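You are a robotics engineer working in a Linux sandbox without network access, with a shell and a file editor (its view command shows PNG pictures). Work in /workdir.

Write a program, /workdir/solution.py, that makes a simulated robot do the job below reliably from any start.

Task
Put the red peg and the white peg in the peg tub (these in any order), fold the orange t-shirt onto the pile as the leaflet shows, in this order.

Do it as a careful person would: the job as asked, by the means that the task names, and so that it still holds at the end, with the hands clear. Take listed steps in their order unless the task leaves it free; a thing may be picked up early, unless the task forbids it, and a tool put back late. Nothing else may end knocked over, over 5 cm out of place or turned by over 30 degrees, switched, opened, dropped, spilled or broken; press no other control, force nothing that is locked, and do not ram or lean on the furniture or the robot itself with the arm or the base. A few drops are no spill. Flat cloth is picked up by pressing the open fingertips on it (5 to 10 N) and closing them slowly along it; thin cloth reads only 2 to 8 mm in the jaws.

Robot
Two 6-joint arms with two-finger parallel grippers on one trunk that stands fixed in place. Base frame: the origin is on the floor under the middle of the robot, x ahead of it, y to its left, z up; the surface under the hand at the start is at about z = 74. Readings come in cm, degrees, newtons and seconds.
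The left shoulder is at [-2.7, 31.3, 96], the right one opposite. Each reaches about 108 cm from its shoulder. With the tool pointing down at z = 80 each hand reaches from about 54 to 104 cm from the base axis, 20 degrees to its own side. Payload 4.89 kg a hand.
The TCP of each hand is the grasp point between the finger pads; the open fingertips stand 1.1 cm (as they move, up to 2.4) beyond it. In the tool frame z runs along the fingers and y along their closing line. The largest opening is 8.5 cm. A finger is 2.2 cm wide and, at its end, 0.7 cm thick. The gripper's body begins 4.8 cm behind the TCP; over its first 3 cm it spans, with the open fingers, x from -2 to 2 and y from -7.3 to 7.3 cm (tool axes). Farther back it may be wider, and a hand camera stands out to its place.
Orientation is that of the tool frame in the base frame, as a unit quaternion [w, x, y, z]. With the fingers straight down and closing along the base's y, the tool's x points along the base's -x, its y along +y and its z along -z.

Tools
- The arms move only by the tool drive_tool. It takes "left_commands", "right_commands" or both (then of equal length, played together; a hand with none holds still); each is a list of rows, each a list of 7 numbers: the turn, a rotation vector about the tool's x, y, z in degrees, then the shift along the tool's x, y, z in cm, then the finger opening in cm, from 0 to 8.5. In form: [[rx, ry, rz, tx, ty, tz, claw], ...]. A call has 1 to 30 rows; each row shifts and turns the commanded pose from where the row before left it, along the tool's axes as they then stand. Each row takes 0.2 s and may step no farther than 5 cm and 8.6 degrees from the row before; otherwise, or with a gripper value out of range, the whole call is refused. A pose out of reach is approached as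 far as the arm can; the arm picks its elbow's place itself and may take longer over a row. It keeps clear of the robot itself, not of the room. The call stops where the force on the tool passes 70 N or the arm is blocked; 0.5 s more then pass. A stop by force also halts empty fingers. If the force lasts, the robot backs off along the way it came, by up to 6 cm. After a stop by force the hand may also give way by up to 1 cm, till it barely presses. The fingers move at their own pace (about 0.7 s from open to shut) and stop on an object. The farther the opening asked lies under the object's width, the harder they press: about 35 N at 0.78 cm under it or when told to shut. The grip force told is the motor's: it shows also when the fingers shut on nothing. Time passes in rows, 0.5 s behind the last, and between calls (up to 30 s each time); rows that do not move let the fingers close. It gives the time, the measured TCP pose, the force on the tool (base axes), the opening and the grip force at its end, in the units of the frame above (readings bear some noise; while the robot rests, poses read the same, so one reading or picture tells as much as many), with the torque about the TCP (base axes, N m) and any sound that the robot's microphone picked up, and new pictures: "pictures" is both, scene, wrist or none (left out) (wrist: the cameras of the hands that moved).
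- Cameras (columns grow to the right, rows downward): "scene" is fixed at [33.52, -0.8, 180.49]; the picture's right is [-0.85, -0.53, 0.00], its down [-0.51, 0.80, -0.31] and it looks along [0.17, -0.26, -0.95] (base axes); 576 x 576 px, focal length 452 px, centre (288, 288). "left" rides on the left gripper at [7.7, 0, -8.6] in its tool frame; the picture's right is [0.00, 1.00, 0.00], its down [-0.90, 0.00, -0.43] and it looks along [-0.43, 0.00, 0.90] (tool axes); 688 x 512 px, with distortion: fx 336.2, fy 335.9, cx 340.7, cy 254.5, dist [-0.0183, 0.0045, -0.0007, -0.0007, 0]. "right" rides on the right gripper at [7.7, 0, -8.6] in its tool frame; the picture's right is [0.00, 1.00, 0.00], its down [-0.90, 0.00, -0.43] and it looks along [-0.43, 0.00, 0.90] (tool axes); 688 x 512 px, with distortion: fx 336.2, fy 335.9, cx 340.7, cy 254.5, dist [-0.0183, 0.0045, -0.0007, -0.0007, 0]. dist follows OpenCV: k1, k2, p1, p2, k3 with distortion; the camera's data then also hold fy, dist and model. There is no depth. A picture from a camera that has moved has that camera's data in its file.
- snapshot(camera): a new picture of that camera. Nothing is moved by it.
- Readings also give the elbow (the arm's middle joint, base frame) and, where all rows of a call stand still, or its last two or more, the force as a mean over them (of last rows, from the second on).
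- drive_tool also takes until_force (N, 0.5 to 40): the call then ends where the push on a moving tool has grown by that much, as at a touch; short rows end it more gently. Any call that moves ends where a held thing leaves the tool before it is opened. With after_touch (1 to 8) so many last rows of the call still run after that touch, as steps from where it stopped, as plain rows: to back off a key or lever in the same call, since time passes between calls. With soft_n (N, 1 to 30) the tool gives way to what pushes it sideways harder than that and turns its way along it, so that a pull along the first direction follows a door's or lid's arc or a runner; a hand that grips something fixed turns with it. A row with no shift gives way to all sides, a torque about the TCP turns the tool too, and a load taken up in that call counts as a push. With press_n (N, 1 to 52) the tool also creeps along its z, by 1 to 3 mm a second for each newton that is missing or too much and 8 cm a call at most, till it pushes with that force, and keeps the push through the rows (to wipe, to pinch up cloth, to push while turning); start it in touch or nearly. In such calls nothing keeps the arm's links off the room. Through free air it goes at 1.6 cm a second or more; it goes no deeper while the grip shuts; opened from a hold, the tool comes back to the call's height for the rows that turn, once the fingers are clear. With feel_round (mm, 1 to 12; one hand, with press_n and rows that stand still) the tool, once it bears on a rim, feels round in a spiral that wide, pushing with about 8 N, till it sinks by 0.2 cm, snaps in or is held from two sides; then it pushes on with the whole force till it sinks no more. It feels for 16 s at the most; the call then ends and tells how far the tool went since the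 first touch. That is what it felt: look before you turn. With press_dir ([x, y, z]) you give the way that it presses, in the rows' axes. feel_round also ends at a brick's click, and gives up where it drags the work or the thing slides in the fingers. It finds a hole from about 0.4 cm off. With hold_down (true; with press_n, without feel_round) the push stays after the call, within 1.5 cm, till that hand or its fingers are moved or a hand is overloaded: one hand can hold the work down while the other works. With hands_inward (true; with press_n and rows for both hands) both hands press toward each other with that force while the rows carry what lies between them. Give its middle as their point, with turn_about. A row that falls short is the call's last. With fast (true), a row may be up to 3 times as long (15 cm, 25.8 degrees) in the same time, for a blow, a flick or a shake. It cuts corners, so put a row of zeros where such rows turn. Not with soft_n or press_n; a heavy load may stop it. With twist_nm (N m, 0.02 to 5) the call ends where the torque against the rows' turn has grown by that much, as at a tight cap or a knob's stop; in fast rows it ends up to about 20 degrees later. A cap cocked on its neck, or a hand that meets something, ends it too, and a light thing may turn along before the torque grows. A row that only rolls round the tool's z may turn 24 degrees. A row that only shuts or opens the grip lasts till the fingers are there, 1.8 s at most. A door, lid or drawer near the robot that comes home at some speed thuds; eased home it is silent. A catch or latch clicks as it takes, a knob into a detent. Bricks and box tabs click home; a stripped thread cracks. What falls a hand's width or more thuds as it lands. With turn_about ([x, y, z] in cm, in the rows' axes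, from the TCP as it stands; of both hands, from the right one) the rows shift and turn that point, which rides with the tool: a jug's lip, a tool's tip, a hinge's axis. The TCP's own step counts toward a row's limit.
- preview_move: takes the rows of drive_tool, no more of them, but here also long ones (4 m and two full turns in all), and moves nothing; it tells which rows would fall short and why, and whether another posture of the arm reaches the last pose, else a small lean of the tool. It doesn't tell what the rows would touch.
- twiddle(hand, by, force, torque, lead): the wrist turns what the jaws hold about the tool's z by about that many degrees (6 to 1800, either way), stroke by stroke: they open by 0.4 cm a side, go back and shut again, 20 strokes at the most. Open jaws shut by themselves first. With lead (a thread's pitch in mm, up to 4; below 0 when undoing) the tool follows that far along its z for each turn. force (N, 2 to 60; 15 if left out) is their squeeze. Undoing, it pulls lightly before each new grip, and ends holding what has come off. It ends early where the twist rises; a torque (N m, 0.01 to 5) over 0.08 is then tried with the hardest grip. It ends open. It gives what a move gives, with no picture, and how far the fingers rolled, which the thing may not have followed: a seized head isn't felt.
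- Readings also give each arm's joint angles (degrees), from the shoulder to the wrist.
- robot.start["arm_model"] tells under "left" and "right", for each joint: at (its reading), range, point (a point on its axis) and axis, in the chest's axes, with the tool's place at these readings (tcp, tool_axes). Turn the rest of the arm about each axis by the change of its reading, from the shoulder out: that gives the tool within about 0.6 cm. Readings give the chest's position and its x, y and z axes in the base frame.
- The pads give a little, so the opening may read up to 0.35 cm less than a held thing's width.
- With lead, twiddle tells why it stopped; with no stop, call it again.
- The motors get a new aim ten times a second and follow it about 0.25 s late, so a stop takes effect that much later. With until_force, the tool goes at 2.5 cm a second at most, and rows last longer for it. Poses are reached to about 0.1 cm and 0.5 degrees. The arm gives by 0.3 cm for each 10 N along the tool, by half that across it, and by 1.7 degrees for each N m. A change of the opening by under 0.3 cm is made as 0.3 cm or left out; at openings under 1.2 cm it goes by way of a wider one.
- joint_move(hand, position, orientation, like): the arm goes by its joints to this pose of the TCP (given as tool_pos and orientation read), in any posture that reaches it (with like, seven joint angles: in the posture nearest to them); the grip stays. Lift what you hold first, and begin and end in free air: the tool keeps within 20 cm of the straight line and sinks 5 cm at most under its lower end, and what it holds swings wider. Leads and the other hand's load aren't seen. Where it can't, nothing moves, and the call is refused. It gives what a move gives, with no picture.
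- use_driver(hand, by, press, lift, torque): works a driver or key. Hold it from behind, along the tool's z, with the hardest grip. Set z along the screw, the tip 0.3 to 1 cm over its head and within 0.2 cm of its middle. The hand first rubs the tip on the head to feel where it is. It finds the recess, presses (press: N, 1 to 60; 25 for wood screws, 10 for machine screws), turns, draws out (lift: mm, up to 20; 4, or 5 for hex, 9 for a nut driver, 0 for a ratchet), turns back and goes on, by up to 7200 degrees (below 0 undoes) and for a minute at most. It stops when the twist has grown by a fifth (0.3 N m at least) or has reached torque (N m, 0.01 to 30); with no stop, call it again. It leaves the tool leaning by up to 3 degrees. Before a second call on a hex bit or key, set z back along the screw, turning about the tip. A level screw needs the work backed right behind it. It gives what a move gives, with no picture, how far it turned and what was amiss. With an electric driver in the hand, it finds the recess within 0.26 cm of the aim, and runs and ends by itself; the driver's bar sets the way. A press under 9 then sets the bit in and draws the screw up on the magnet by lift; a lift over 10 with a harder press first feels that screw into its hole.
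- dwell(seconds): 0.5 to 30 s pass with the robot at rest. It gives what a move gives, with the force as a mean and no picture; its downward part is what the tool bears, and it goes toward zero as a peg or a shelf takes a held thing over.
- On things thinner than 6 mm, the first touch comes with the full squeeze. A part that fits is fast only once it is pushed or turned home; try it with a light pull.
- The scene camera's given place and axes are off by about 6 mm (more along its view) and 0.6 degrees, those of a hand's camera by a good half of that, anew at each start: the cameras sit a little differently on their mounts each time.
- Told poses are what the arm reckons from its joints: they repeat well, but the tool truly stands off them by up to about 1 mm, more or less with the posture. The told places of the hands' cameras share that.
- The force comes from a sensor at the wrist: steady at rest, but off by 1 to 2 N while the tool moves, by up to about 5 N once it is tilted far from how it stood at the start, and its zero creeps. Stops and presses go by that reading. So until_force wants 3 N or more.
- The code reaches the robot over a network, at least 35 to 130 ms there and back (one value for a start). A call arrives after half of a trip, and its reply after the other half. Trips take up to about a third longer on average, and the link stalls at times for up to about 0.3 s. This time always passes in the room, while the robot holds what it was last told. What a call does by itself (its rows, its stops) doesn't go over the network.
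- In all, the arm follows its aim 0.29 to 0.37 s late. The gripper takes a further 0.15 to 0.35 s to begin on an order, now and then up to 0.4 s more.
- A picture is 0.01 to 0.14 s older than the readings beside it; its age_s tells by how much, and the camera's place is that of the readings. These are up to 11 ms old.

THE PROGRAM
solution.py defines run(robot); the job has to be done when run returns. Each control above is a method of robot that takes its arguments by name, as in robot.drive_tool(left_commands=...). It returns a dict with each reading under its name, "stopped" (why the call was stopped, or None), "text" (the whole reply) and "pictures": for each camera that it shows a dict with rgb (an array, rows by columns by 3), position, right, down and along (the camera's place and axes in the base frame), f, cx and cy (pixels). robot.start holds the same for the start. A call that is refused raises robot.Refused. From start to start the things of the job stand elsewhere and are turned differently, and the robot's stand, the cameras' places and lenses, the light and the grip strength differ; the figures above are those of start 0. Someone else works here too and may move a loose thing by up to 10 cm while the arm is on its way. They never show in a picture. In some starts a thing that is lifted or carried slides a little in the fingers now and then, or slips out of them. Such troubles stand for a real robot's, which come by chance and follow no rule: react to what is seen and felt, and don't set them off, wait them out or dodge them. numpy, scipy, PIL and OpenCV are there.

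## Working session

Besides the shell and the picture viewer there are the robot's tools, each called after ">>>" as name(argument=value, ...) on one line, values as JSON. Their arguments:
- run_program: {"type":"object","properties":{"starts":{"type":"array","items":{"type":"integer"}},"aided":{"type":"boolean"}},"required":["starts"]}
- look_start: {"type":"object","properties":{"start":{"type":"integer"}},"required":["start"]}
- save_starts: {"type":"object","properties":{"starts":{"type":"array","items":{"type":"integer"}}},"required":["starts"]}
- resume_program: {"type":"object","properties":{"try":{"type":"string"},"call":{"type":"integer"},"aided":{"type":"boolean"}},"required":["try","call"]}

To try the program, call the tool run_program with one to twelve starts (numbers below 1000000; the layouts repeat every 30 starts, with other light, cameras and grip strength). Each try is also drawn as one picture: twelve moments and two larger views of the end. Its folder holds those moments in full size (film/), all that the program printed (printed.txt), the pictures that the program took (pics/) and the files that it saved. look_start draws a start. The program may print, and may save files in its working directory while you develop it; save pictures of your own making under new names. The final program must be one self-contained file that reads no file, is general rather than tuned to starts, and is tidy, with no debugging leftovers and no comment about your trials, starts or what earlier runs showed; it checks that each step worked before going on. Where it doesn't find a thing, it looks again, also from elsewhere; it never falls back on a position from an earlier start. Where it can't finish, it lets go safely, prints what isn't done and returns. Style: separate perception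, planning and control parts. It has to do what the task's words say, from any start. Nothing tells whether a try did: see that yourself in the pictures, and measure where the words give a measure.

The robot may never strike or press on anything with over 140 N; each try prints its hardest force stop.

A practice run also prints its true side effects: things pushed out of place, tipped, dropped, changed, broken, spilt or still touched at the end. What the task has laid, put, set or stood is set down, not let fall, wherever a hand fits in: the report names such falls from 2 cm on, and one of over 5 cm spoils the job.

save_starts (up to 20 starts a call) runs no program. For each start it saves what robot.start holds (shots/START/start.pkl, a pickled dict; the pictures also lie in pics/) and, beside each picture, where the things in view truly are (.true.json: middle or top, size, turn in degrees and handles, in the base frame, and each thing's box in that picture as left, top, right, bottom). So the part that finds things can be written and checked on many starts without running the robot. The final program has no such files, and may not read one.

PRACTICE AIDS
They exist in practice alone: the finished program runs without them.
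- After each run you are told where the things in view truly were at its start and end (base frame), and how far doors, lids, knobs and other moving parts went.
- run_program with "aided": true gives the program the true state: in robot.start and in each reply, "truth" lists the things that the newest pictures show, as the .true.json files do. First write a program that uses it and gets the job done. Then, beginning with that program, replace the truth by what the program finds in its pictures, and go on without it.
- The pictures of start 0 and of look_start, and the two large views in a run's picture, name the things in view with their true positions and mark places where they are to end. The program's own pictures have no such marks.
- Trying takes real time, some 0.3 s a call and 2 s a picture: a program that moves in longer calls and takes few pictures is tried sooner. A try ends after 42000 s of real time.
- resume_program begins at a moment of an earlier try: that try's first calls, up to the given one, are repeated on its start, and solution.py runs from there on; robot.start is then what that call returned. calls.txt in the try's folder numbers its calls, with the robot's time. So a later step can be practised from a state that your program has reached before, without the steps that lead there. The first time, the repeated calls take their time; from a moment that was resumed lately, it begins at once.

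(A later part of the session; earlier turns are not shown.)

```bash
cd /workdir; ls; ls src dev runs; wc -l src/*.py; cat src/10_geometry.py
```

```text
dev
old
pics
runs
shots
solution.py
src
start0
dev:
arm.py
base.py
chain.py
col.py
e1.py
e2.py
e3.py
e4.py
e5.py
e6.py
instr.py
layouts.pkl
layouts.py
lib.py
mk.sh
mock0.py
mock1.py
mockall.sh
ortho.py
py
sheet.py

runs:
003_start4
004_start22
004_start28
004_start4
004_start6
005_start0
005_start14
005_start16
005_start17
005_start19
005_start20
005_start22
005_start24
005_start28
005_start4
005_start6
005_start8
006_start10
006_start15
006_start5
007_start10
007_start15
007_start5
008_start0
008_start12
008_start14
008_start16
008_start17
008_start19
008_start22
008_start24
008_start28
008_start4
008_start6
008_start8
009_start0
009_start12
009_start14
009_start16
009_start17
009_start19
009_start22
009_start24
009_start28
009_start4
009_start6
009_start8

src:
10_geometry.py
20_perception.py
30_routes.py
40_control.py
  180 src/10_geometry.py
  260 src/20_perception.py
  248 src/30_routes.py
  102 src/40_control.py
  790 total
import re
from collections import namedtuple
from dataclasses import dataclass, replace
from itertools import product

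import cv2
import numpy as np
from scipy.ndimage import convolve1d
from scipy.spatial.distance import cdist
from scipy.spatial.transform import Rotation

# Lengths are in cm and angles in degrees. Work is planned in the table's frame:
# a runs inward from its near edge, b to the left, h up from its top.

HANDS = ('left', 'right')
SIDE = {'left': 1, 'right': -1}
TABLE_Z = 74.0
UP = np.array([0., 0., 1.])


class Trouble(Exception):
    """A step could not be planned or did not work."""


# ---------------------------------------------------------------- geometry

def unit(v):
    v = np.asarray(v, float)
    return v / np.linalg.norm(v, axis=-1, keepdims=True)


def heading(v):
    return float(np.degrees(np.arctan2(v[1], v[0])))


def towards(angle):
    return np.array([np.cos(np.radians(angle)), np.sin(np.radians(angle))])


def wrap(angle, period=360):
    return (angle + period / 2) % period - period / 2


@dataclass
class Frame:
    """A level frame: its origin and the heading of its first axis."""
    origin: np.ndarray
    angle: float

    @property
    def axes(self):
        return np.array([towards(self.angle), towards(self.angle + 90)])

    def local(self, points):
        return (np.asarray(points, float) - self.origin) @ self.axes.T

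    def outer(self, points):
        return self.origin + np.asarray(points, float) @ self.axes

    def moved(self, shift):
        return Frame(self.origin + shift, self.angle)

    def direction(self, v):
        """A direction of the robot's base frame in this frame."""
        return np.append(self.axes @ np.asarray(v[:2], float), v[2])

    def place(self, p):
        """A point of the robot's base frame in this frame, with its height over the table."""
        return np.append(self.local(p[:2]), p[2] - TABLE_Z)


@dataclass
class Box:
    """Something that stands on the table: its middle and heading, half its length and width, its height."""
    frame: Frame
    half: np.ndarray
    height: float

    @property
    def corners(self):
        return self.frame.outer(np.array([[1, 1], [1, -1], [-1, -1], [-1, 1]]) * self.half)

    def distance(self, points):
        return np.linalg.norm(np.maximum(0, np.abs(self.frame.local(points)) - self.half), axis=-1)


# ---------------------------------------------------------------- arm model
# A spot is [a, b, h, yaw, lean_a, lean_b]: where the fingertips are, the heading of the
# tool's -x (its camera is behind) and the way and angle by which the fingers lean.

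FINGER_TIP = 2.4
FINGER_HALF_WIDTH = 1.1
HAND_CAMERA = np.array([7.7, 0., -8.6])
UPPER_ARM, FOREARM, WRIST_SIDE, WRIST_LINK, TOOL_LENGTH = 42.5, 39.2, 13.4, 10.0, 24.2
LONGEST, SHORTEST, MOST_ROLL, MOST_RISE = 80.8, 20.0, 163.0, 120.0
TRUNK_FRONT, TRUNK_TOP = 18.0, 11.0
# Spheres that cover the gripper: centre in tool axes, and radius.
TOOL_SPHERES = np.array([[0, 0, -26, 4.6], [0, 0, -20, 4.3], [0, 0, -15, 4.3], [0, 0, -10.5, 4.2],
                         [7.3, 0, -10, 2.9], [0, 4.4, -6, 2.2], [0, -4.4, -6, 2.2], [0, 0, -6, 2.2],
                         [0, 0, -2, 2.0], [0, 0, 1, 2.0]])
UPPER_SPHERES, FINGER_SPHERES = 13, 2


def tool_poses(spots):
    """TCP positions and orientations of spots."""
    spots = np.atleast_2d(spots)
    yaw = np.radians(spots[:, 3])
    c, s, o = np.cos(yaw), np.sin(yaw), np.zeros(len(spots))
    down = np.array([[-c, -s, o], [-s, c, o], [o, o, o - 1]]).transpose(2, 0, 1)
    lean = Rotation.from_rotvec(np.stack([spots[:, 5], -spots[:, 4], o], 1), degrees=True)
    turn = lean.as_matrix() @ down
    clear = FINGER_HALF_WIDTH * np.abs(turn[:, 2, :1])
    return spots[:, :3] - FINGER_TIP * turn[:, :, 2] + clear * UP, turn


def spot_of(position, turn, yaw_near):
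    """The spot of a TCP pose, with the yaw that is nearest to yaw_near."""
    along = turn[:, 2]
    level = np.hypot(*along[:2])
    lean = along[:2] / max(level, 1e-9) * np.degrees(np.arctan2(level, -along[2]))
    upright = Rotation.from_rotvec([-lean[1], lean[0], 0], degrees=True).as_matrix() @ turn
    yaw = yaw_near + wrap(heading(-upright[:, 0]) - yaw_near)
    tip = position + FINGER_TIP * along - FINGER_HALF_WIDTH * abs(turn[2, 0]) * UP
    return np.array([*tip, yaw, *lean])


class Arm:
    """Reach and bulk of one arm, in the given frame."""

    def __init__(self, hand, frame):
        self.side = SIDE[hand]
        self.frame = frame
        self.base = frame.place([6.0, 42.0 * self.side, 96.0])
        self.ahead = -frame.angle

    def bearing(self, point):
        return self.ahead + wrap(heading(np.asarray(point[:2]) - self.base[:2]) - self.ahead)

    def distance(self, point):
        return float(np.linalg.norm(np.asarray(point[:2]) - self.base[:2]))

    def rest(self, outward):
        bearing = self.ahead + outward * self.side
        return np.array([*(self.base[:2] + 52 * towards(bearing)), 38, bearing, 0, 0])

    def posture(self, spots):
        """For each spot: how hard it is on the arm (inf if out of reach), and spheres over the arm."""
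        spots = np.atleast_2d(spots)
        tcp, turn = tool_poses(spots)
        wrist3 = tcp - TOOL_LENGTH * turn[:, :, 2]
        out = wrist3 - self.base
        radius = np.hypot(out[:, 0], out[:, 1])
        swing = np.arctan2(out[:, 1], out[:, 0]) + self.side * np.arcsin(np.minimum(1, WRIST_SIDE / radius))
        forward = np.stack([np.cos(swing), np.sin(swing), 0 * swing], 1)
        left = np.cross(UP, forward)
        wrist2 = wrist3 - WRIST_LINK * unit(np.cross(turn[:, :, 2], left))
        wrist1 = wrist2 + self.side * WRIST_SIDE * left
        span = np.linalg.norm(wrist1 - self.base, axis=1)
        rise = np.arctan2(wrist1[:, 2] - self.base[2], ((wrist1 - self.base) * forward).sum(1)) + np.arccos(
            np.clip((UPPER_ARM ** 2 + span ** 2 - FOREARM ** 2) / (2 * UPPER_ARM * span), -1, 1))
        elbow = self.base + UPPER_ARM * (forward * np.cos(rise)[:, None] + UP * np.sin(rise)[:, None])
        link = (wrist3 - wrist2) / WRIST_LINK
        roll = np.degrees(np.arctan2((turn[:, :, 0] * np.cross(turn[:, :, 2], link)).sum(1),
                                     -(turn[:, :, 0] * link).sum(1)))
        wound = spots[:, 3] - self.ahead - wrap(np.degrees(swing) - self.ahead)
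        fine = ((span < LONGEST) & (span > SHORTEST) & (radius > 22) & (rise < np.radians(MOST_RISE))
                & (np.abs(roll) < MOST_ROLL) & (np.abs(wound) < 215) & ((np.abs(wound) < 120) | (wound * roll > 0)))
        strain = (np.maximum(0, span - 78) / 1.5) ** 2 + (np.maximum(0, 28 - np.minimum(span, radius)) / 5) ** 2

        inner = -self.side * 13.8 * left
        links = [(self.base + inner, self.base + 0 * inner, 2, 10.5), (self.base + inner, elbow + inner, 4, 7.5),
                 (elbow, wrist1, 7, 4.4), (wrist1, wrist2, 3, 4.6), (wrist2, (wrist2 + wrist3) / 2, 2, 4.6)]
        centres = [p + (q - p) * t for p, q, count, _ in links for t in np.linspace(0, 1, count)]
        centres += [tcp + turn @ sphere[:3] for sphere in TOOL_SPHERES]
        centres = np.stack(centres, 1)
        radii = np.array([size for _, _, count, size in links for _ in range(count)] + list(TOOL_SPHERES[:, 3]))
        off_trunk = np.hypot(np.maximum(0, self.frame.outer(centres[:, :, :2])[:, :, 0] - TRUNK_FRONT),
                             np.maximum(0, centres[:, :, 2] - TRUNK_TOP))
        fine &= (off_trunk > radii)[:, UPPER_SPHERES:].all(1)
        return np.where(fine, strain, np.inf), centres, radii
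```

```bash
cd /workdir; cat src/20_perception.py
```

```text
# ---------------------------------------------------------------- perception: maps and masks

PIXEL = 0.2
FINGER_ROW = 298
# Ranges of hue, and the least saturation and brightness.
COLOURS = {'orange': (10, 36, 0.40, 0.12), 'yellow': (39, 66, 0.42, 0.2), 'blue': (204, 232, 0.33, 0.08),
           'red': (-22, 9, 0.42, 0.15)}


def disc(radius):
    size = 2 * int(round(radius / PIXEL)) + 1
    return cv2.getStructuringElement(cv2.MORPH_ELLIPSE, (size, size))


def morph(mask, how, radius):
    return cv2.morphologyEx(mask.astype(np.uint8), how, disc(radius)) > 0


def filled(mask):
    outlines = cv2.findContours(mask.astype(np.uint8), cv2.RETR_EXTERNAL, cv2.CHAIN_APPROX_NONE)[0]
    return cv2.drawContours(np.zeros(mask.shape, np.uint8), outlines, -1, 1, -1) > 0


def area(mask):
    return np.count_nonzero(mask) * PIXEL ** 2


def hull(points):
    return cv2.convexHull(np.float32(points))[:, 0].astype(float)


class TopView:
    """A picture redrawn as a map of the level plane at some height over the table."""

    def __init__(self, picture, centre, half, height):
        steps = np.arange(half, -half, -PIXEL)
        self.grid = np.stack(np.meshgrid(centre[0] + steps, centre[1] + steps, indexing='ij'), -1)
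        rays = np.dstack([self.grid, np.full(self.grid.shape[:2], height)]) - picture['position']
        depth = np.maximum(rays @ picture['along'], 1e-3)
        x, y = rays @ picture['right'] / depth, rays @ picture['down'] / depth
        k1, k2, p1, p2, k3 = picture.get('dist', (0,) * 5)
        r2 = np.minimum(x * x + y * y, 4)
        gain = 1 + r2 * (k1 + r2 * (k2 + r2 * k3))
        column = picture['cx'] + picture['f'] * (x * gain + 2 * p1 * x * y + p2 * (r2 + 2 * x * x))
        row = picture['cy'] + picture.get('fy', picture['f']) * (y * gain + p1 * (r2 + 2 * y * y) + 2 * p2 * x * y)
        rows, columns = picture['rgb'].shape[:2]
        self.seen = ((r2 < 4) & (column >= 0) & (column <= columns - 1) & (row >= 0)
                     & (row <= (FINGER_ROW if picture['on_hand'] else rows - 1)))
        rgb = cv2.remap(picture['rgb'], np.float32(column), np.float32(row), cv2.INTER_LINEAR,
                        borderMode=cv2.BORDER_REPLICATE)
        self.rgb = cv2.GaussianBlur(np.float32(rgb) / 255, (0, 0), 0.7)
        self.hue, self.saturation, self.brightness = cv2.split(cv2.cvtColor(self.rgb, cv2.COLOR_RGB2HSV))

    def colour(self, name):
        low, high, saturation, brightness = COLOURS[name]
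        return (self.seen & ((self.hue - low) % 360 < high - low)
                & (self.saturation > saturation) & (self.brightness > brightness))

    def white_marks(self):
        """From 0 to 1: how much paler each point is than what lies round it."""
        pale = np.uint8(255 * self.rgb.min(-1))
        ground = cv2.medianBlur(pale, len(disc(3.2)))
        return np.clip((np.float32(pale) - ground) / (0.2 * np.percentile(pale[self.seen], 98) + 1), 0, 1)

    def patch(self, colour, least):
        """The mask of the largest patch of a colour with its holes filled; None if it is under least square cm."""
        mask = filled(morph(morph(self.colour(colour), cv2.MORPH_CLOSE, 0.4), cv2.MORPH_OPEN, 0.4))
        count, labels, stats, _ = cv2.connectedComponentsWithStats(mask.astype(np.uint8))
        if count > 1:
            mask = labels == 1 + stats[1:, cv2.CC_STAT_AREA].argmax()
        return mask if area(mask) >= least else None

    def whole(self, mask):
        """Whether a thing lies all within what the picture shows."""
        unseen = ~self.seen
        unseen[[0, -1]] = unseen[:, [0, -1]] = True
        return not (morph(mask, cv2.MORPH_DILATE, 0.4) & unseen).any()

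    def match(self, evidence, outline, angles, reach):
        """The frame, within reach of the map's middle, in which an outline best holds the evidence
        and has none round about it; and how well it does so, from 0 to 1."""
        size = int((np.linalg.norm(outline, axis=1).max() + 1.2) / PIXEL)
        seen = np.float32(self.seen)
        evidence = np.float32(evidence) * seen
        allowed = np.linalg.norm(self.grid - self.grid.mean((0, 1)), axis=-1) < reach
        best = (None, -1.0)
        for angle in angles:
            corners = (size - Frame(0, angle).outer(outline) / PIXEL)[:, ::-1]
            inside = cv2.fillPoly(np.zeros((2 * size + 1,) * 2, np.uint8), [np.int32(corners * 16)], 1, shift=4)
            round_about = morph(inside, cv2.MORPH_DILATE, 1.0) & ~morph(inside, cv2.MORPH_DILATE, 0.2)
            means = []
            for zone in np.float32([inside, round_about]):
                total, shown = (cv2.filter2D(image, -1, zone / zone.sum(), borderType=cv2.BORDER_CONSTANT)[allowed]
                                for image in (evidence, seen))
                means.append(total / np.maximum(shown, max(0.1, 0.6 * shown.max())))
            score = means[0] - means[1]
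            if score.max() > best[1]:
                best = (Frame(self.grid[allowed][score.argmax()], float(angle)), float(score.max()))
        return best


# ---------------------------------------------------------------- perception: the things

PILE_HEIGHT, TUB_HEIGHT, TUB_FLOOR, PEG_HEIGHT = 4.2, 5.0, 0.4, 1.6
PEG_OUTLINE = np.array([(4.2, 0.3), (3.2, 0.65), (0, 0.75), (-4.2, 1.0), (-4.2, 0.65), (-0.8, 0.2), (-0.8, -0.2),
                        (-4.2, -0.65), (-4.2, -1.0), (0, -0.75), (3.2, -0.65), (4.2, -0.3)])


def table_frame(picture, pile, angle, spread):
    """A frame on the table's near edge, in front of the pile: the sharpest straight step from floor to top."""
    view = TopView(picture, Frame(pile, angle).outer([0, 15]), 48, 0.0)
    red, green, blue = cv2.split(view.rgb)
    greenness = (green - (red + blue) / 2) / (red + green + blue + 0.05)
    bare = view.seen & (np.abs(Frame(pile, angle).local(view.grid) - [15, 20]) < [16, 12]).all(-1)
    if not bare.any():
        return None
    likeness = 1 + np.clip((greenness - np.median(greenness[bare])) / 0.025, -1, 0)
    likeness[~view.seen] = np.nan
    inward = np.arange(-28, -8, PIXEL)
    band = np.stack(np.meshgrid(inward, np.arange(-18, 50, 0.5), indexing='ij'), -1)
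    best = (0.35, None)
    for trial in angle + np.arange(-spread, spread + 0.1, 0.5):
        cells = np.float32(view.grid[0, 0] - Frame(pile, trial).outer(band)) / PIXEL
        strip = cv2.remap(likeness, cells[..., 1], cells[..., 0], cv2.INTER_NEAREST, borderValue=np.nan)
        steps = convolve1d(strip, np.repeat([1, -1], 5) / 5, axis=0, mode='constant', cval=np.nan)
        score = np.nansum(steps, 1) / np.maximum(np.isfinite(steps).sum(1), 50)
        if score.max() > best[0]:
            best = (score.max(), Frame(Frame(pile, trial).outer([inward[score.argmax()] + PIXEL / 2, 10]), trial))
    return best[1]


def upright_box(points, angle, height):
    """The box round some points whose sides follow their outline, headed within 45 degrees of angle."""
    outline = hull(points)
    edges = np.roll(outline, -1, 0) - outline
    lengths, headings = np.linalg.norm(edges, axis=1), np.array([heading(edge) for edge in edges])
    angle += wrap(cv2.minAreaRect(np.float32(points))[2] - angle, 90)
    for _ in range(3):
        off = wrap(headings - angle, 90)
        angle += np.average(off, weights=lengths * (np.abs(off) < 8) + 1e-6)
    low, high = np.percentile(Frame(0, angle).local(points), [0.1, 99.9], axis=0)
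    return Box(Frame(Frame(0, angle).outer((low + high) / 2), angle), (high - low) / 2 + PIXEL / 2, height)


def find_box(picture, near, colour, least, height):
    view = TopView(picture, near, 28, height)
    mask = view.patch(colour, least)
    return upright_box(view.grid[mask], 0.0, height) if mask is not None and view.whole(mask) else None


def find_pile(picture, near):
    """The pile's box, with its rounded edges, which lie in shade."""
    pile = find_box(picture, near, 'blue', 150, PILE_HEIGHT)
    return pile and replace(pile, half=pile.half + [0.8, 0.55])


def find_tub(picture, near):
    """The tub's box, headed along its length."""
    tub = find_box(picture, near, 'yellow', 80, TUB_HEIGHT)
    if tub and tub.half[1] > tub.half[0]:
        return Box(Frame(tub.frame.origin, tub.frame.angle + 90), tub.half[::-1], tub.height)
    return tub


def tub_shift(picture, tub):
    """How far the tub stands from where it was, by a picture that shows a part of it."""
    view = TopView(picture, tub.frame.origin, 22, tub.height)
    mask = view.patch('yellow', 25)
    if mask is None:
        return None
    frame, score = view.match(mask, tub.frame.local(tub.corners), tub.frame.angle + np.arange(-45, 46, 5), 12)
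    return frame.origin - tub.frame.origin if score > 0.6 else None


def find_peg(picture, colour, near, reach, floor, angles=range(0, 360, 8)):
    """The frame of a peg that lies on a level floor, within reach of a point."""
    view = TopView(picture, near, reach + 6, floor + 0.8 * PEG_HEIGHT)
    if not view.seen.any():
        return None
    evidence = view.colour('red') if colour == 'red' else view.white_marks() * (view.saturation < 0.4)
    frame, _ = view.match(evidence, PEG_OUTLINE, angles, reach)
    frame, score = view.match(evidence, PEG_OUTLINE, frame.angle + np.arange(-6, 7, 2), reach)
    return frame if score > 0.45 else None


def peg_in_tub(picture, colour, tub):
    view = TopView(picture, tub.frame.origin, 10, TUB_FLOOR + PEG_HEIGHT)
    white = view.seen & (view.saturation < 0.38) & (view.brightness > 0.25)
    inside = (np.abs(tub.frame.local(view.grid)) < tub.half - 0.8).all(-1)
    return area((view.colour('red') if colour == 'red' else white) & inside) > 3.5


# ---------------------------------------------------------------- perception: the shirt

def extreme(points, direction):
    """The middle of the few points that lie farthest in a direction."""
    along = points @ unit(direction)
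    return points[along > along.max() - 0.25].mean(0)


def extents(points, axis, stations):
    """The least and the greatest other coordinate of the points at each station along an axis."""
    rows = [points[np.abs(points[:, axis] - station) < 0.3, 1 - axis] for station in stations]
    return np.array([(row.min(), row.max()) if len(row) else (np.nan, np.nan) for row in rows]).T


def straight_line(x, y):
    """The slope and offset of the line that most of the points follow."""
    x, y = x[np.isfinite(y)], y[np.isfinite(y)]
    if len(x) < 8:
        raise Trouble('the shirt has no straight side')
    line = np.polyfit(x, y, 1)
    for scale in (1.0, 0.5, 0.3, 0.3):
        line = np.polyfit(x, y, 1, w=1 / (1 + ((y - np.polyval(line, x)) / scale) ** 2))
    return line


def sleeve_ends(points):
    """The two ends of a heap's longest diameter, the left one first."""
    outline = hull(points)
    gaps = cdist(outline, outline)
    return sorted(outline[list(np.unravel_index(gaps.argmax(), gaps.shape))], key=lambda p: -p[1])


class Outline:
    """The shirt seen from above, in a frame that runs from the middle of its near end along its middle line.
    Its sides are straight for so far from that end. With a guide, only one side is: the one that lies
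    so far to the left of the middle line."""

    def __init__(self, points, angle, straight, guide=None):
        self.frame = Frame(points.mean(0), angle)
        for _ in range(4):
            local = self.frame.local(points)
            near = np.percentile(local[:, 0], 2) - 0.5
            stations = np.arange(near + 3, min(near + straight, local[:, 0].max() - 4), 0.5)
            right, left = extents(local, 0, stations)
            middle = (left + right) / 2 if guide is None else (left if guide > 0 else right) - guide
            slope, offset = straight_line(stations, middle)
            self.frame = Frame(self.frame.outer([near, offset + slope * near]),
                               self.frame.angle + np.degrees(np.arctan(slope)))
        self.width = float(np.nanmedian(left - right))
        near_end = extents(self.frame.local(points), 1, np.arange(-7, 7.1, 0.5))[0]
        self.frame.origin = self.frame.outer([np.nanmedian(near_end), 0])
        self.points = self.frame.local(points)
        self.length = float(self.points[:, 0].max())

    def corner(self, side):
        """A corner of the near end: where its line meets that of the side."""
        edge = extents(self.points, 0, np.arange(1.5, 4.6, 0.5))[int(side > 0)]
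        edge = np.nanmedian(edge)
        return np.array([np.nanmedian(extents(self.points, 1, edge - side * np.arange(1, 3.1, 0.5))[0]), edge])

    def lies_open(self):
        """Whether the body is spread with both shoulders out, whatever the sleeves do."""
        shoulders = extents(self.points, 1, np.array([-0.3, -0.2, 0.2, 0.3]) * self.width)[1]
        sides = extents(self.points, 0, np.arange(2, 0.6 * self.width))
        return bool(self.length > 1.27 * self.width and shoulders.min() > 1.2 * self.width
                    and np.abs(np.abs(sides) - self.width / 2).max() < 1.3)
```

```bash
cd /workdir; cat src/30_routes.py; cat src/40_control.py
```

```text
# ---------------------------------------------------------------- planning: routes for the arms

TRAVEL_HEIGHT = 20.0
PITCHES = np.arange(-52, 53, 4.0)
# Leans, outward from the shoulder and across: a moderate one any way, a strong one only outward.
LEANS = np.array([(i + j / 2, j * 0.866) for i, j in product(range(-7, 8), repeat=2)]) * 11.0
LEANS = LEANS[np.linalg.norm(LEANS, axis=1) < np.where(LEANS[:, 0] > 1.7 * np.abs(LEANS[:, 1]), 73, 51)]

Stage = namedtuple('Stage', 'spots cost centres radii steady')
Choice = namedtuple('Choice', 'cost yaw skew keys')


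@dataclass
class Key:
    """A place that the fingertips pass, turned by so much since the hold; as the cloth is flipped over
    (from 0 to 1), so is the hold's skew. The planner picks the lean: any ('free'), one about the
    closing line ('level') or the wished one ('fixed'), and changes it the less the steadier the key is."""
    point: np.ndarray
    height: float
    turn: float = 0.0
    flip: float = 0.0
    wish: np.ndarray = (0.0, 0.0)
    mode: str = 'free'
    steady: float = 1.0


@dataclass
class Hold:
    """A place where a hand takes hold, the heading along which it closes, and by how much that may be skewed.
    With a tilt, the finger on the side of that heading stands lower than the other."""
    point: np.ndarray
    height: float
    closing: float
    opening: float
    slack: float = 45.0
    tilt: float = 0.0
    hover: float = 6.0

    def key(self, above, steady):
        return Key(self.point, self.height + above, wish=-self.tilt * towards(self.closing), mode='level', steady=steady)


@dataclass
class Move:
    """One way to do a step: a hold for each hand, the named legs that follow (name: hand: keys),
    where it leaves the thing, and how much less it is liked than the best way."""
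    holds: dict
    legs: dict
    result: Frame
    penalty: float = 0.0
    senses: tuple = (1, -1)


@dataclass
class Plan:
    """A move with the spots of each hand for each leg, beginning with 'travel' and 'down'."""
    move: Move
    legs: dict
    cost: float


class Router:
    """Finds yaws and leans that keep both arms in reach, a gap apart and clear of the boxes.
    A hand with nothing to do rests so far outward."""

    def __init__(self, arms, boxes, gap, outward):
        self.arms, self.boxes, self.gap, self.outward = arms, boxes, gap, outward

    def options(self, hand, key, yaw):
        """The spots that serve a key, with their costs and spheres."""
        arm, wish, across = self.arms[hand], np.asarray(key.wish, float), towards(yaw + 90)
        leans = {'fixed': wish[None], 'level': PITCHES[:, None] * towards(yaw) + wish @ across * across,
                 'free': LEANS @ Frame(0, arm.bearing(key.point)).axes}[key.mode]
        spots = np.column_stack([np.tile([*key.point, key.height, yaw], (len(leans), 1)), leans])
        cost, centres, radii = arm.posture(spots)
        cost += (np.linalg.norm(leans - wish, axis=1) / 30) ** 2
        bulk, reach = centres[:, :-FINGER_SPHERES], radii[:-FINGER_SPHERES]
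        hits = bulk[:, :, 2] < reach + 1.0
        for box in self.boxes:
            hits |= np.hypot(box.distance(bulk[:, :, :2]), np.maximum(0, bulk[:, :, 2] - box.height)) < reach + 0.7
        fine = np.isfinite(cost) & ~hits.any(1)
        return Stage(spots[fine], cost[fine], centres[fine], radii, key.steady)

    @staticmethod
    def change(before, after):
        return after.steady * (cdist(before.spots[:, 4:], after.spots[:, 4:]) / 20) ** 2

    def alone(self, stages):
        """The least cost of one arm's way if the other arm weren't there."""
        if any(len(stage.spots) == 0 for stage in stages):
            return np.inf
        cost = stages[0].cost
        for before, after in zip(stages, stages[1:]):
            cost = (cost[:, None] + self.change(before, after)).min(0) + after.cost
        return cost.min()

    def crowding(self, left, right):
        count = len(left.radii)
        gap = cdist(left.centres.reshape(-1, 3), right.centres.reshape(-1, 3)).reshape(len(left.spots), count, -1, count)
        gap = ((gap - left.radii).min(3) - left.radii[:, None]).min(1)
        return np.where(gap < self.gap, np.inf, (np.maximum(0, self.gap + 3 - gap) / 2) ** 2)

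    def together(self, left, right):
        """The cheapest ways of both arms through their stages: the cost and each arm's spots."""
        cost, trail = np.zeros((1, 1)), []
        for k in range(1, len(left)):
            by_left = cost[:, None, :] + self.change(left[k - 1], left[k])[:, :, None]
            by_right = by_left.min(0)[:, :, None] + self.change(right[k - 1], right[k])[None]
            trail.append((by_left.argmin(0), by_right.argmin(1)))
            cost = by_right.min(1) + left[k].cost[:, None] + right[k].cost + self.crowding(left[k], right[k])
            if not np.isfinite(cost).any():
                return np.inf, None
        i, j = np.unravel_index(cost.argmin(), cost.shape)
        spots = []
        for k in range(len(left) - 1, 0, -1):
            spots.append((left[k].spots[i], right[k].spots[j]))
            from_left, from_right = trail[k - 1]
            j = from_right[i, j]
            i = from_left[i, j]
        return cost.min(), dict(zip(HANDS, np.array(spots[::-1]).transpose(1, 0, 2)))

    def untwist(self, tips, sense):
        """Places that take two hands round each other, from tips till each is on its own side."""
        line = tips[0, :2] - tips[1, :2]
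        twist = wrap(heading(line) - self.arms['left'].ahead - 90)
        if abs(twist) > 150 and twist * sense < 0:
            twist += 360 * sense
        count = int(max(0, abs(twist) - 45) / 18 + 0.99)
        middle, height = tips[:, :2].mean(0), np.maximum(tips[:, 2], TRAVEL_HEIGHT)
        places = [np.column_stack([tips[:, :2], height])] if count or (tips[:, 2] < 13).any() else []
        for k in range(1, count + 1):
            half = towards(heading(line) - np.sign(twist) * 18 * k) * max(np.linalg.norm(line) / 2, min(13, 7 + 1.5 * k))
            places.append(np.column_stack([[middle + half, middle - half], height]))
        return places

    def way(self, start, goal, sense):
        """Places of both hands' fingertips between start and goal."""
        first, last = self.untwist(start, sense), self.untwist(goal, sense)[::-1]
        p, q = ([start] + first)[-1], (last + [goal])[0]
        count = max(2, int(np.linalg.norm(q - p, axis=1).max() / 14) + 1)
        between = [p + (q - p) * k / count for k in range(1, count)]
        for place in between:
            place[:, 2] = np.maximum(place[:, 2], TRAVEL_HEIGHT)
        return np.array(first + between + last)

    def ranked(self, hand, start, way, choices):
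        """The five best of one arm's choices, each with its least cost, its own cost and its stages."""
        first = choices[0].keys[0]
        gone = np.cumsum(np.linalg.norm(np.diff([start[:3], *way, [*first.point, first.height]], axis=0), axis=1) + 3)
        found = []
        for cost, yaw, skew, keys in choices:
            work = [self.options(hand, key, yaw + key.turn - 2 * skew * key.flip) for key in keys]
            if np.isfinite(self.alone(work)):
                yaws = start[3] + (yaw - start[3]) * gone / gone[-1]
                stages = [Stage(start[None], np.zeros(1), None, None, 1.0)]
                stages += [self.options(hand, Key(tip[:2], tip[2], steady=0.5), y) for tip, y in zip(way, yaws)]
                found.append((cost + self.alone(stages + work), cost, stages + work))
        return sorted((entry for entry in found if np.isfinite(entry[0])), key=lambda entry: entry[0])[:5]

    def solve(self, start, choices, names, senses):
        """The cost and the spots for each leg; names tells to which leg each of the choices' keys belongs."""
        best = (np.inf, None)
        here = np.array([start[hand][:3] for hand in HANDS])
        goal = np.array([[*choices[hand][0].keys[0].point, choices[hand][0].keys[0].height] for hand in HANDS])
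        for way in {way.tobytes(): way for way in (self.way(here, goal, sense) for sense in senses)}.values():
            ranked = [self.ranked(hand, start[hand], way[:, k], choices[hand]) for k, hand in enumerate(HANDS)]
            for left, right in sorted(product(*ranked), key=lambda pair: pair[0][0] + pair[1][0])[:10]:
                if left[0] + right[0] > best[0] - 1:
                    break
                cost, spots = self.together(left[2], right[2])
                if cost + left[1] + right[1] < best[0]:
                    labels = np.array(['travel'] * len(way) + names)
                    best = (cost + left[1] + right[1],
                            {name: {hand: spots[hand][labels == name] for hand in HANDS} for name in dict.fromkeys(labels)})
        return best

    @staticmethod
    def staying(spot, count=1):
        return [Choice(0.0, spot[3], 0.0, [Key(spot[:2], spot[2], wish=spot[4:], mode='fixed', steady=0.5)] * count)]

    def travel(self, start, goals):
        """The legs that take the empty hands to goals, and a hand without one to rest; None if there are none."""
        choices = {hand: self.staying(goals.get(hand, self.arms[hand].rest(self.outward))) for hand in HANDS}
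        return self.solve(start, choices, ['travel'], (1, -1))[1]

    @staticmethod
    def refined(move):
        """The legs with keys put into their long stretches, but for those that go at a set pace."""
        last = {hand: hold.key(0, 1) for hand, hold in move.holds.items()}
        legs = {}
        for name, leg in move.legs.items():
            legs[name] = {hand: [] for hand in leg}
            for keys in zip(*leg.values()):
                length = max(np.hypot(np.linalg.norm(key.point - last[hand].point), key.height - last[hand].height)
                             + abs(key.turn - last[hand].turn) / 8 for hand, key in zip(leg, keys))
                count = 1 if keys[0].steady >= 30 else int(length / 12) + 1
                for hand, key in zip(leg, keys):
                    lines = {field: np.linspace(getattr(last[hand], field), getattr(key, field), count + 1)
                             for field in ('point', 'height', 'turn', 'flip', 'wish')}
                    legs[name][hand] += [replace(key, **{field: line[k] for field, line in lines.items()})
                                         for k in range(1, count + 1)]
                    last[hand] = key
        return legs

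    def plan(self, start, move):
        """A plan for the move, or None."""
        legs = self.refined(move)
        names = ['travel', 'down'] + [name for name, leg in legs.items() for _ in next(iter(leg.values()))]
        choices = {hand: self.staying(arm.rest(self.outward), len(names)) for hand, arm in self.arms.items()}
        for hand, hold in move.holds.items():
            keys = [hold.key(hold.hover, 0.5), hold.key(0, 30)] + [key for leg in legs.values() for key in leg[hand]]
            bearing, choices[hand] = self.arms[hand].bearing(hold.point), []
            for skew, quarter in product(np.unique(np.linspace(-hold.slack, hold.slack, 7)), (90, -90)):
                roll = wrap(hold.closing + quarter + skew - bearing)
                cost = (5 * skew / max(hold.slack, 30)) ** 2 + (roll / 130) ** 2
                choices[hand].append(Choice(cost, bearing + roll, skew, keys))
        cost, spots = self.solve(start, choices, names, move.senses)
        if spots is None:
            return None
        for name in spots.keys() - {'travel'}:
            spots[name] = {hand: spots[name][hand] for hand in move.holds}
        return Plan(move, spots, cost + move.penalty)

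    def best_plan(self, start, moves):
        """The best plan for any of the moves, or None. A move is skipped once an easy plan for a better one is found."""
        best = None
        for move in sorted(moves, key=lambda move: move.penalty):
            if best is None or best.cost > move.penalty + 8:
                plan = self.plan(start, move)
                if plan and (best is None or plan.cost < best.cost):
                    best = plan
        return best

    def viewpoints(self, hands, centre, radius, height):
        """Hands and spots from which the hand's camera sees a disc over its fingers, the steepest first."""
        for lean, hand in product((-10, 0, 8, 16, 24, 32, 40), hands):
            yaw = self.arms[hand].bearing(centre)
            spot = np.array([0, 0, 0, yaw, *(lean * towards(yaw))])
            tcp, turn = tool_poses(spot)
            slant = np.radians(lean + 10.5)
            away = max(24, radius * (2.5 * np.cos(slant) + np.sin(slant)))
            camera = np.append(centre - away * np.sin(slant) * towards(yaw), height + away * np.cos(slant))
            spot[:3] = camera - turn[0] @ HAND_CAMERA - tcp[0]
            spot[2] = max(spot[2], 14)
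            if self.arms[hand].posture(spot)[0][0] < 1:
                yield hand, spot


# ---------------------------------------------------------------- control

class Hands:
    """Drives the arms through spots and takes pictures, in the work frame."""

    def __init__(self, robot):
        self.robot = robot
        self.reading = robot.start
        self.frame = Frame(np.zeros(2), 0.0)
        self.yaw = dict.fromkeys(HANDS, 0.0)
        self.opening = {hand: min(8.5, robot.start[hand + '_width']) for hand in HANDS}

    def set_frame(self, frame):
        self.yaw = {hand: yaw + self.frame.angle - frame.angle for hand, yaw in self.yaw.items()}
        self.frame = frame

    def pose(self, hand):
        w, x, y, z = self.reading[hand + '_orientation']
        turn = Rotation.from_euler('z', -self.frame.angle, degrees=True) * Rotation.from_quat([x, y, z, w])
        return self.frame.place(self.reading[hand + '_tool_pos']), turn.as_matrix()

    def spots(self, hands=HANDS):
        return {hand: spot_of(*self.pose(hand), self.yaw[hand]) for hand in hands}

    def width(self, hand):
        return self.reading[hand + '_width']

    def steps(self, tracks, step, turn):
        """The tracks cut into steps that fit a row, the same number for each hand."""
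        last, cut = self.spots(tracks), {hand: [] for hand in tracks}
        for goals in zip(*tracks.values()):
            for count in range(1, 200):
                lines = [np.linspace(last[hand], goal, count + 1) for hand, goal in zip(tracks, goals)]
                if all(np.linalg.norm(np.diff(p, axis=0), axis=1).max() <= step
                       and Rotation.from_matrix(t[:-1].transpose(0, 2, 1) @ t[1:]).magnitude().max() <= np.radians(turn)
                       for p, t in map(tool_poses, lines)):
                    break
            for hand, line in zip(tracks, lines):
                cut[hand] += list(line[1:])
                last[hand] = line[-1]
        return cut

    def rows(self, hand, spots, openings):
        position, turn = self.pose(hand)
        rows = []
        for p, t, opening in zip(*tool_poses(np.array(spots)), openings):
            spin = Rotation.from_matrix(turn.T @ t).as_rotvec(degrees=True)
            rows.append([*map(float, spin), *map(float, turn.T @ (p - position)), float(opening)])
            position, turn = p, t
        return rows

    def drive(self, rows, **how):
        try:
            self.reading = self.robot.drive_tool(**{hand + '_commands': rows[hand] for hand in rows}, **how)
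        except self.robot.Refused as refusal:
            raise Trouble(f'a move was refused: {refusal}') from None
        for hand in rows:
            self.opening[hand] = rows[hand][-1][6]
        return self.reading['stopped']

    def follow(self, tracks, opening=None, step=4.9, rest=0, **how):
        """Goes through the spots. Tells whether it ended on a touch that was asked for."""
        cut = self.steps(tracks, *((14.9, 25.5) if how.get('fast') else (step, 8.5)))
        rows = {}
        for hand, spots in cut.items():
            spots += spots[-1:] * rest
            rows[hand] = self.rows(hand, spots, [(opening or {}).get(hand, self.opening[hand])] * len(spots))
        count = len(next(iter(rows.values())))
        for first in range(0, count, 30):
            stopped = self.drive({hand: rows[hand][first:first + 30] for hand in rows}, **how)
            for hand in cut:
                middle = cut[hand][min(count - 1, first + 15)][3] if stopped else cut[hand][min(count, first + 30) - 1][3]
                self.yaw[hand] = spot_of(*self.pose(hand), middle)[3]
            if stopped and 'until_force' in how:
                return True
            if stopped:
                raise Trouble(f'a move was stopped: {stopped}')
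        for hand, spot in self.spots(cut).items():
            if np.linalg.norm(spot[:3] - cut[hand][-1][:3]) > 2.0:
                raise Trouble(f'the {hand} hand fell short')
        return False

    def grip(self, openings, **how):
        """Rows that only move the fingers; openings: hand: one opening for each row."""
        if self.drive({hand: [[0.0] * 6 + [float(w)] for w in openings[hand]] for hand in openings}, **how):
            raise Trouble(f'the grip was stopped: {self.reading["stopped"]}')

    def pinch(self, hands, force=7):
        """Presses the open fingertips on the cloth and closes them along it."""
        self.grip({hand: [self.opening[hand]] * 2 + [self.opening[hand] / 2, 0, 0] for hand in hands}, press_n=force)

    def rise(self, hands, by):
        self.follow({hand: [spot + [0, 0, by, 0, 0, 0]] for hand, spot in self.spots(hands).items()})

    def picture(self, camera):
        """A new picture, with its camera's place and axes in the work frame."""
        picture = dict(self.robot.snapshot(camera=camera)['pictures'][camera])
        picture.update({axis: self.frame.direction(picture[axis]) for axis in ('right', 'down', 'along')},
                       position=self.frame.place(picture['position']), on_hand=camera in HANDS)
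        return picture
```

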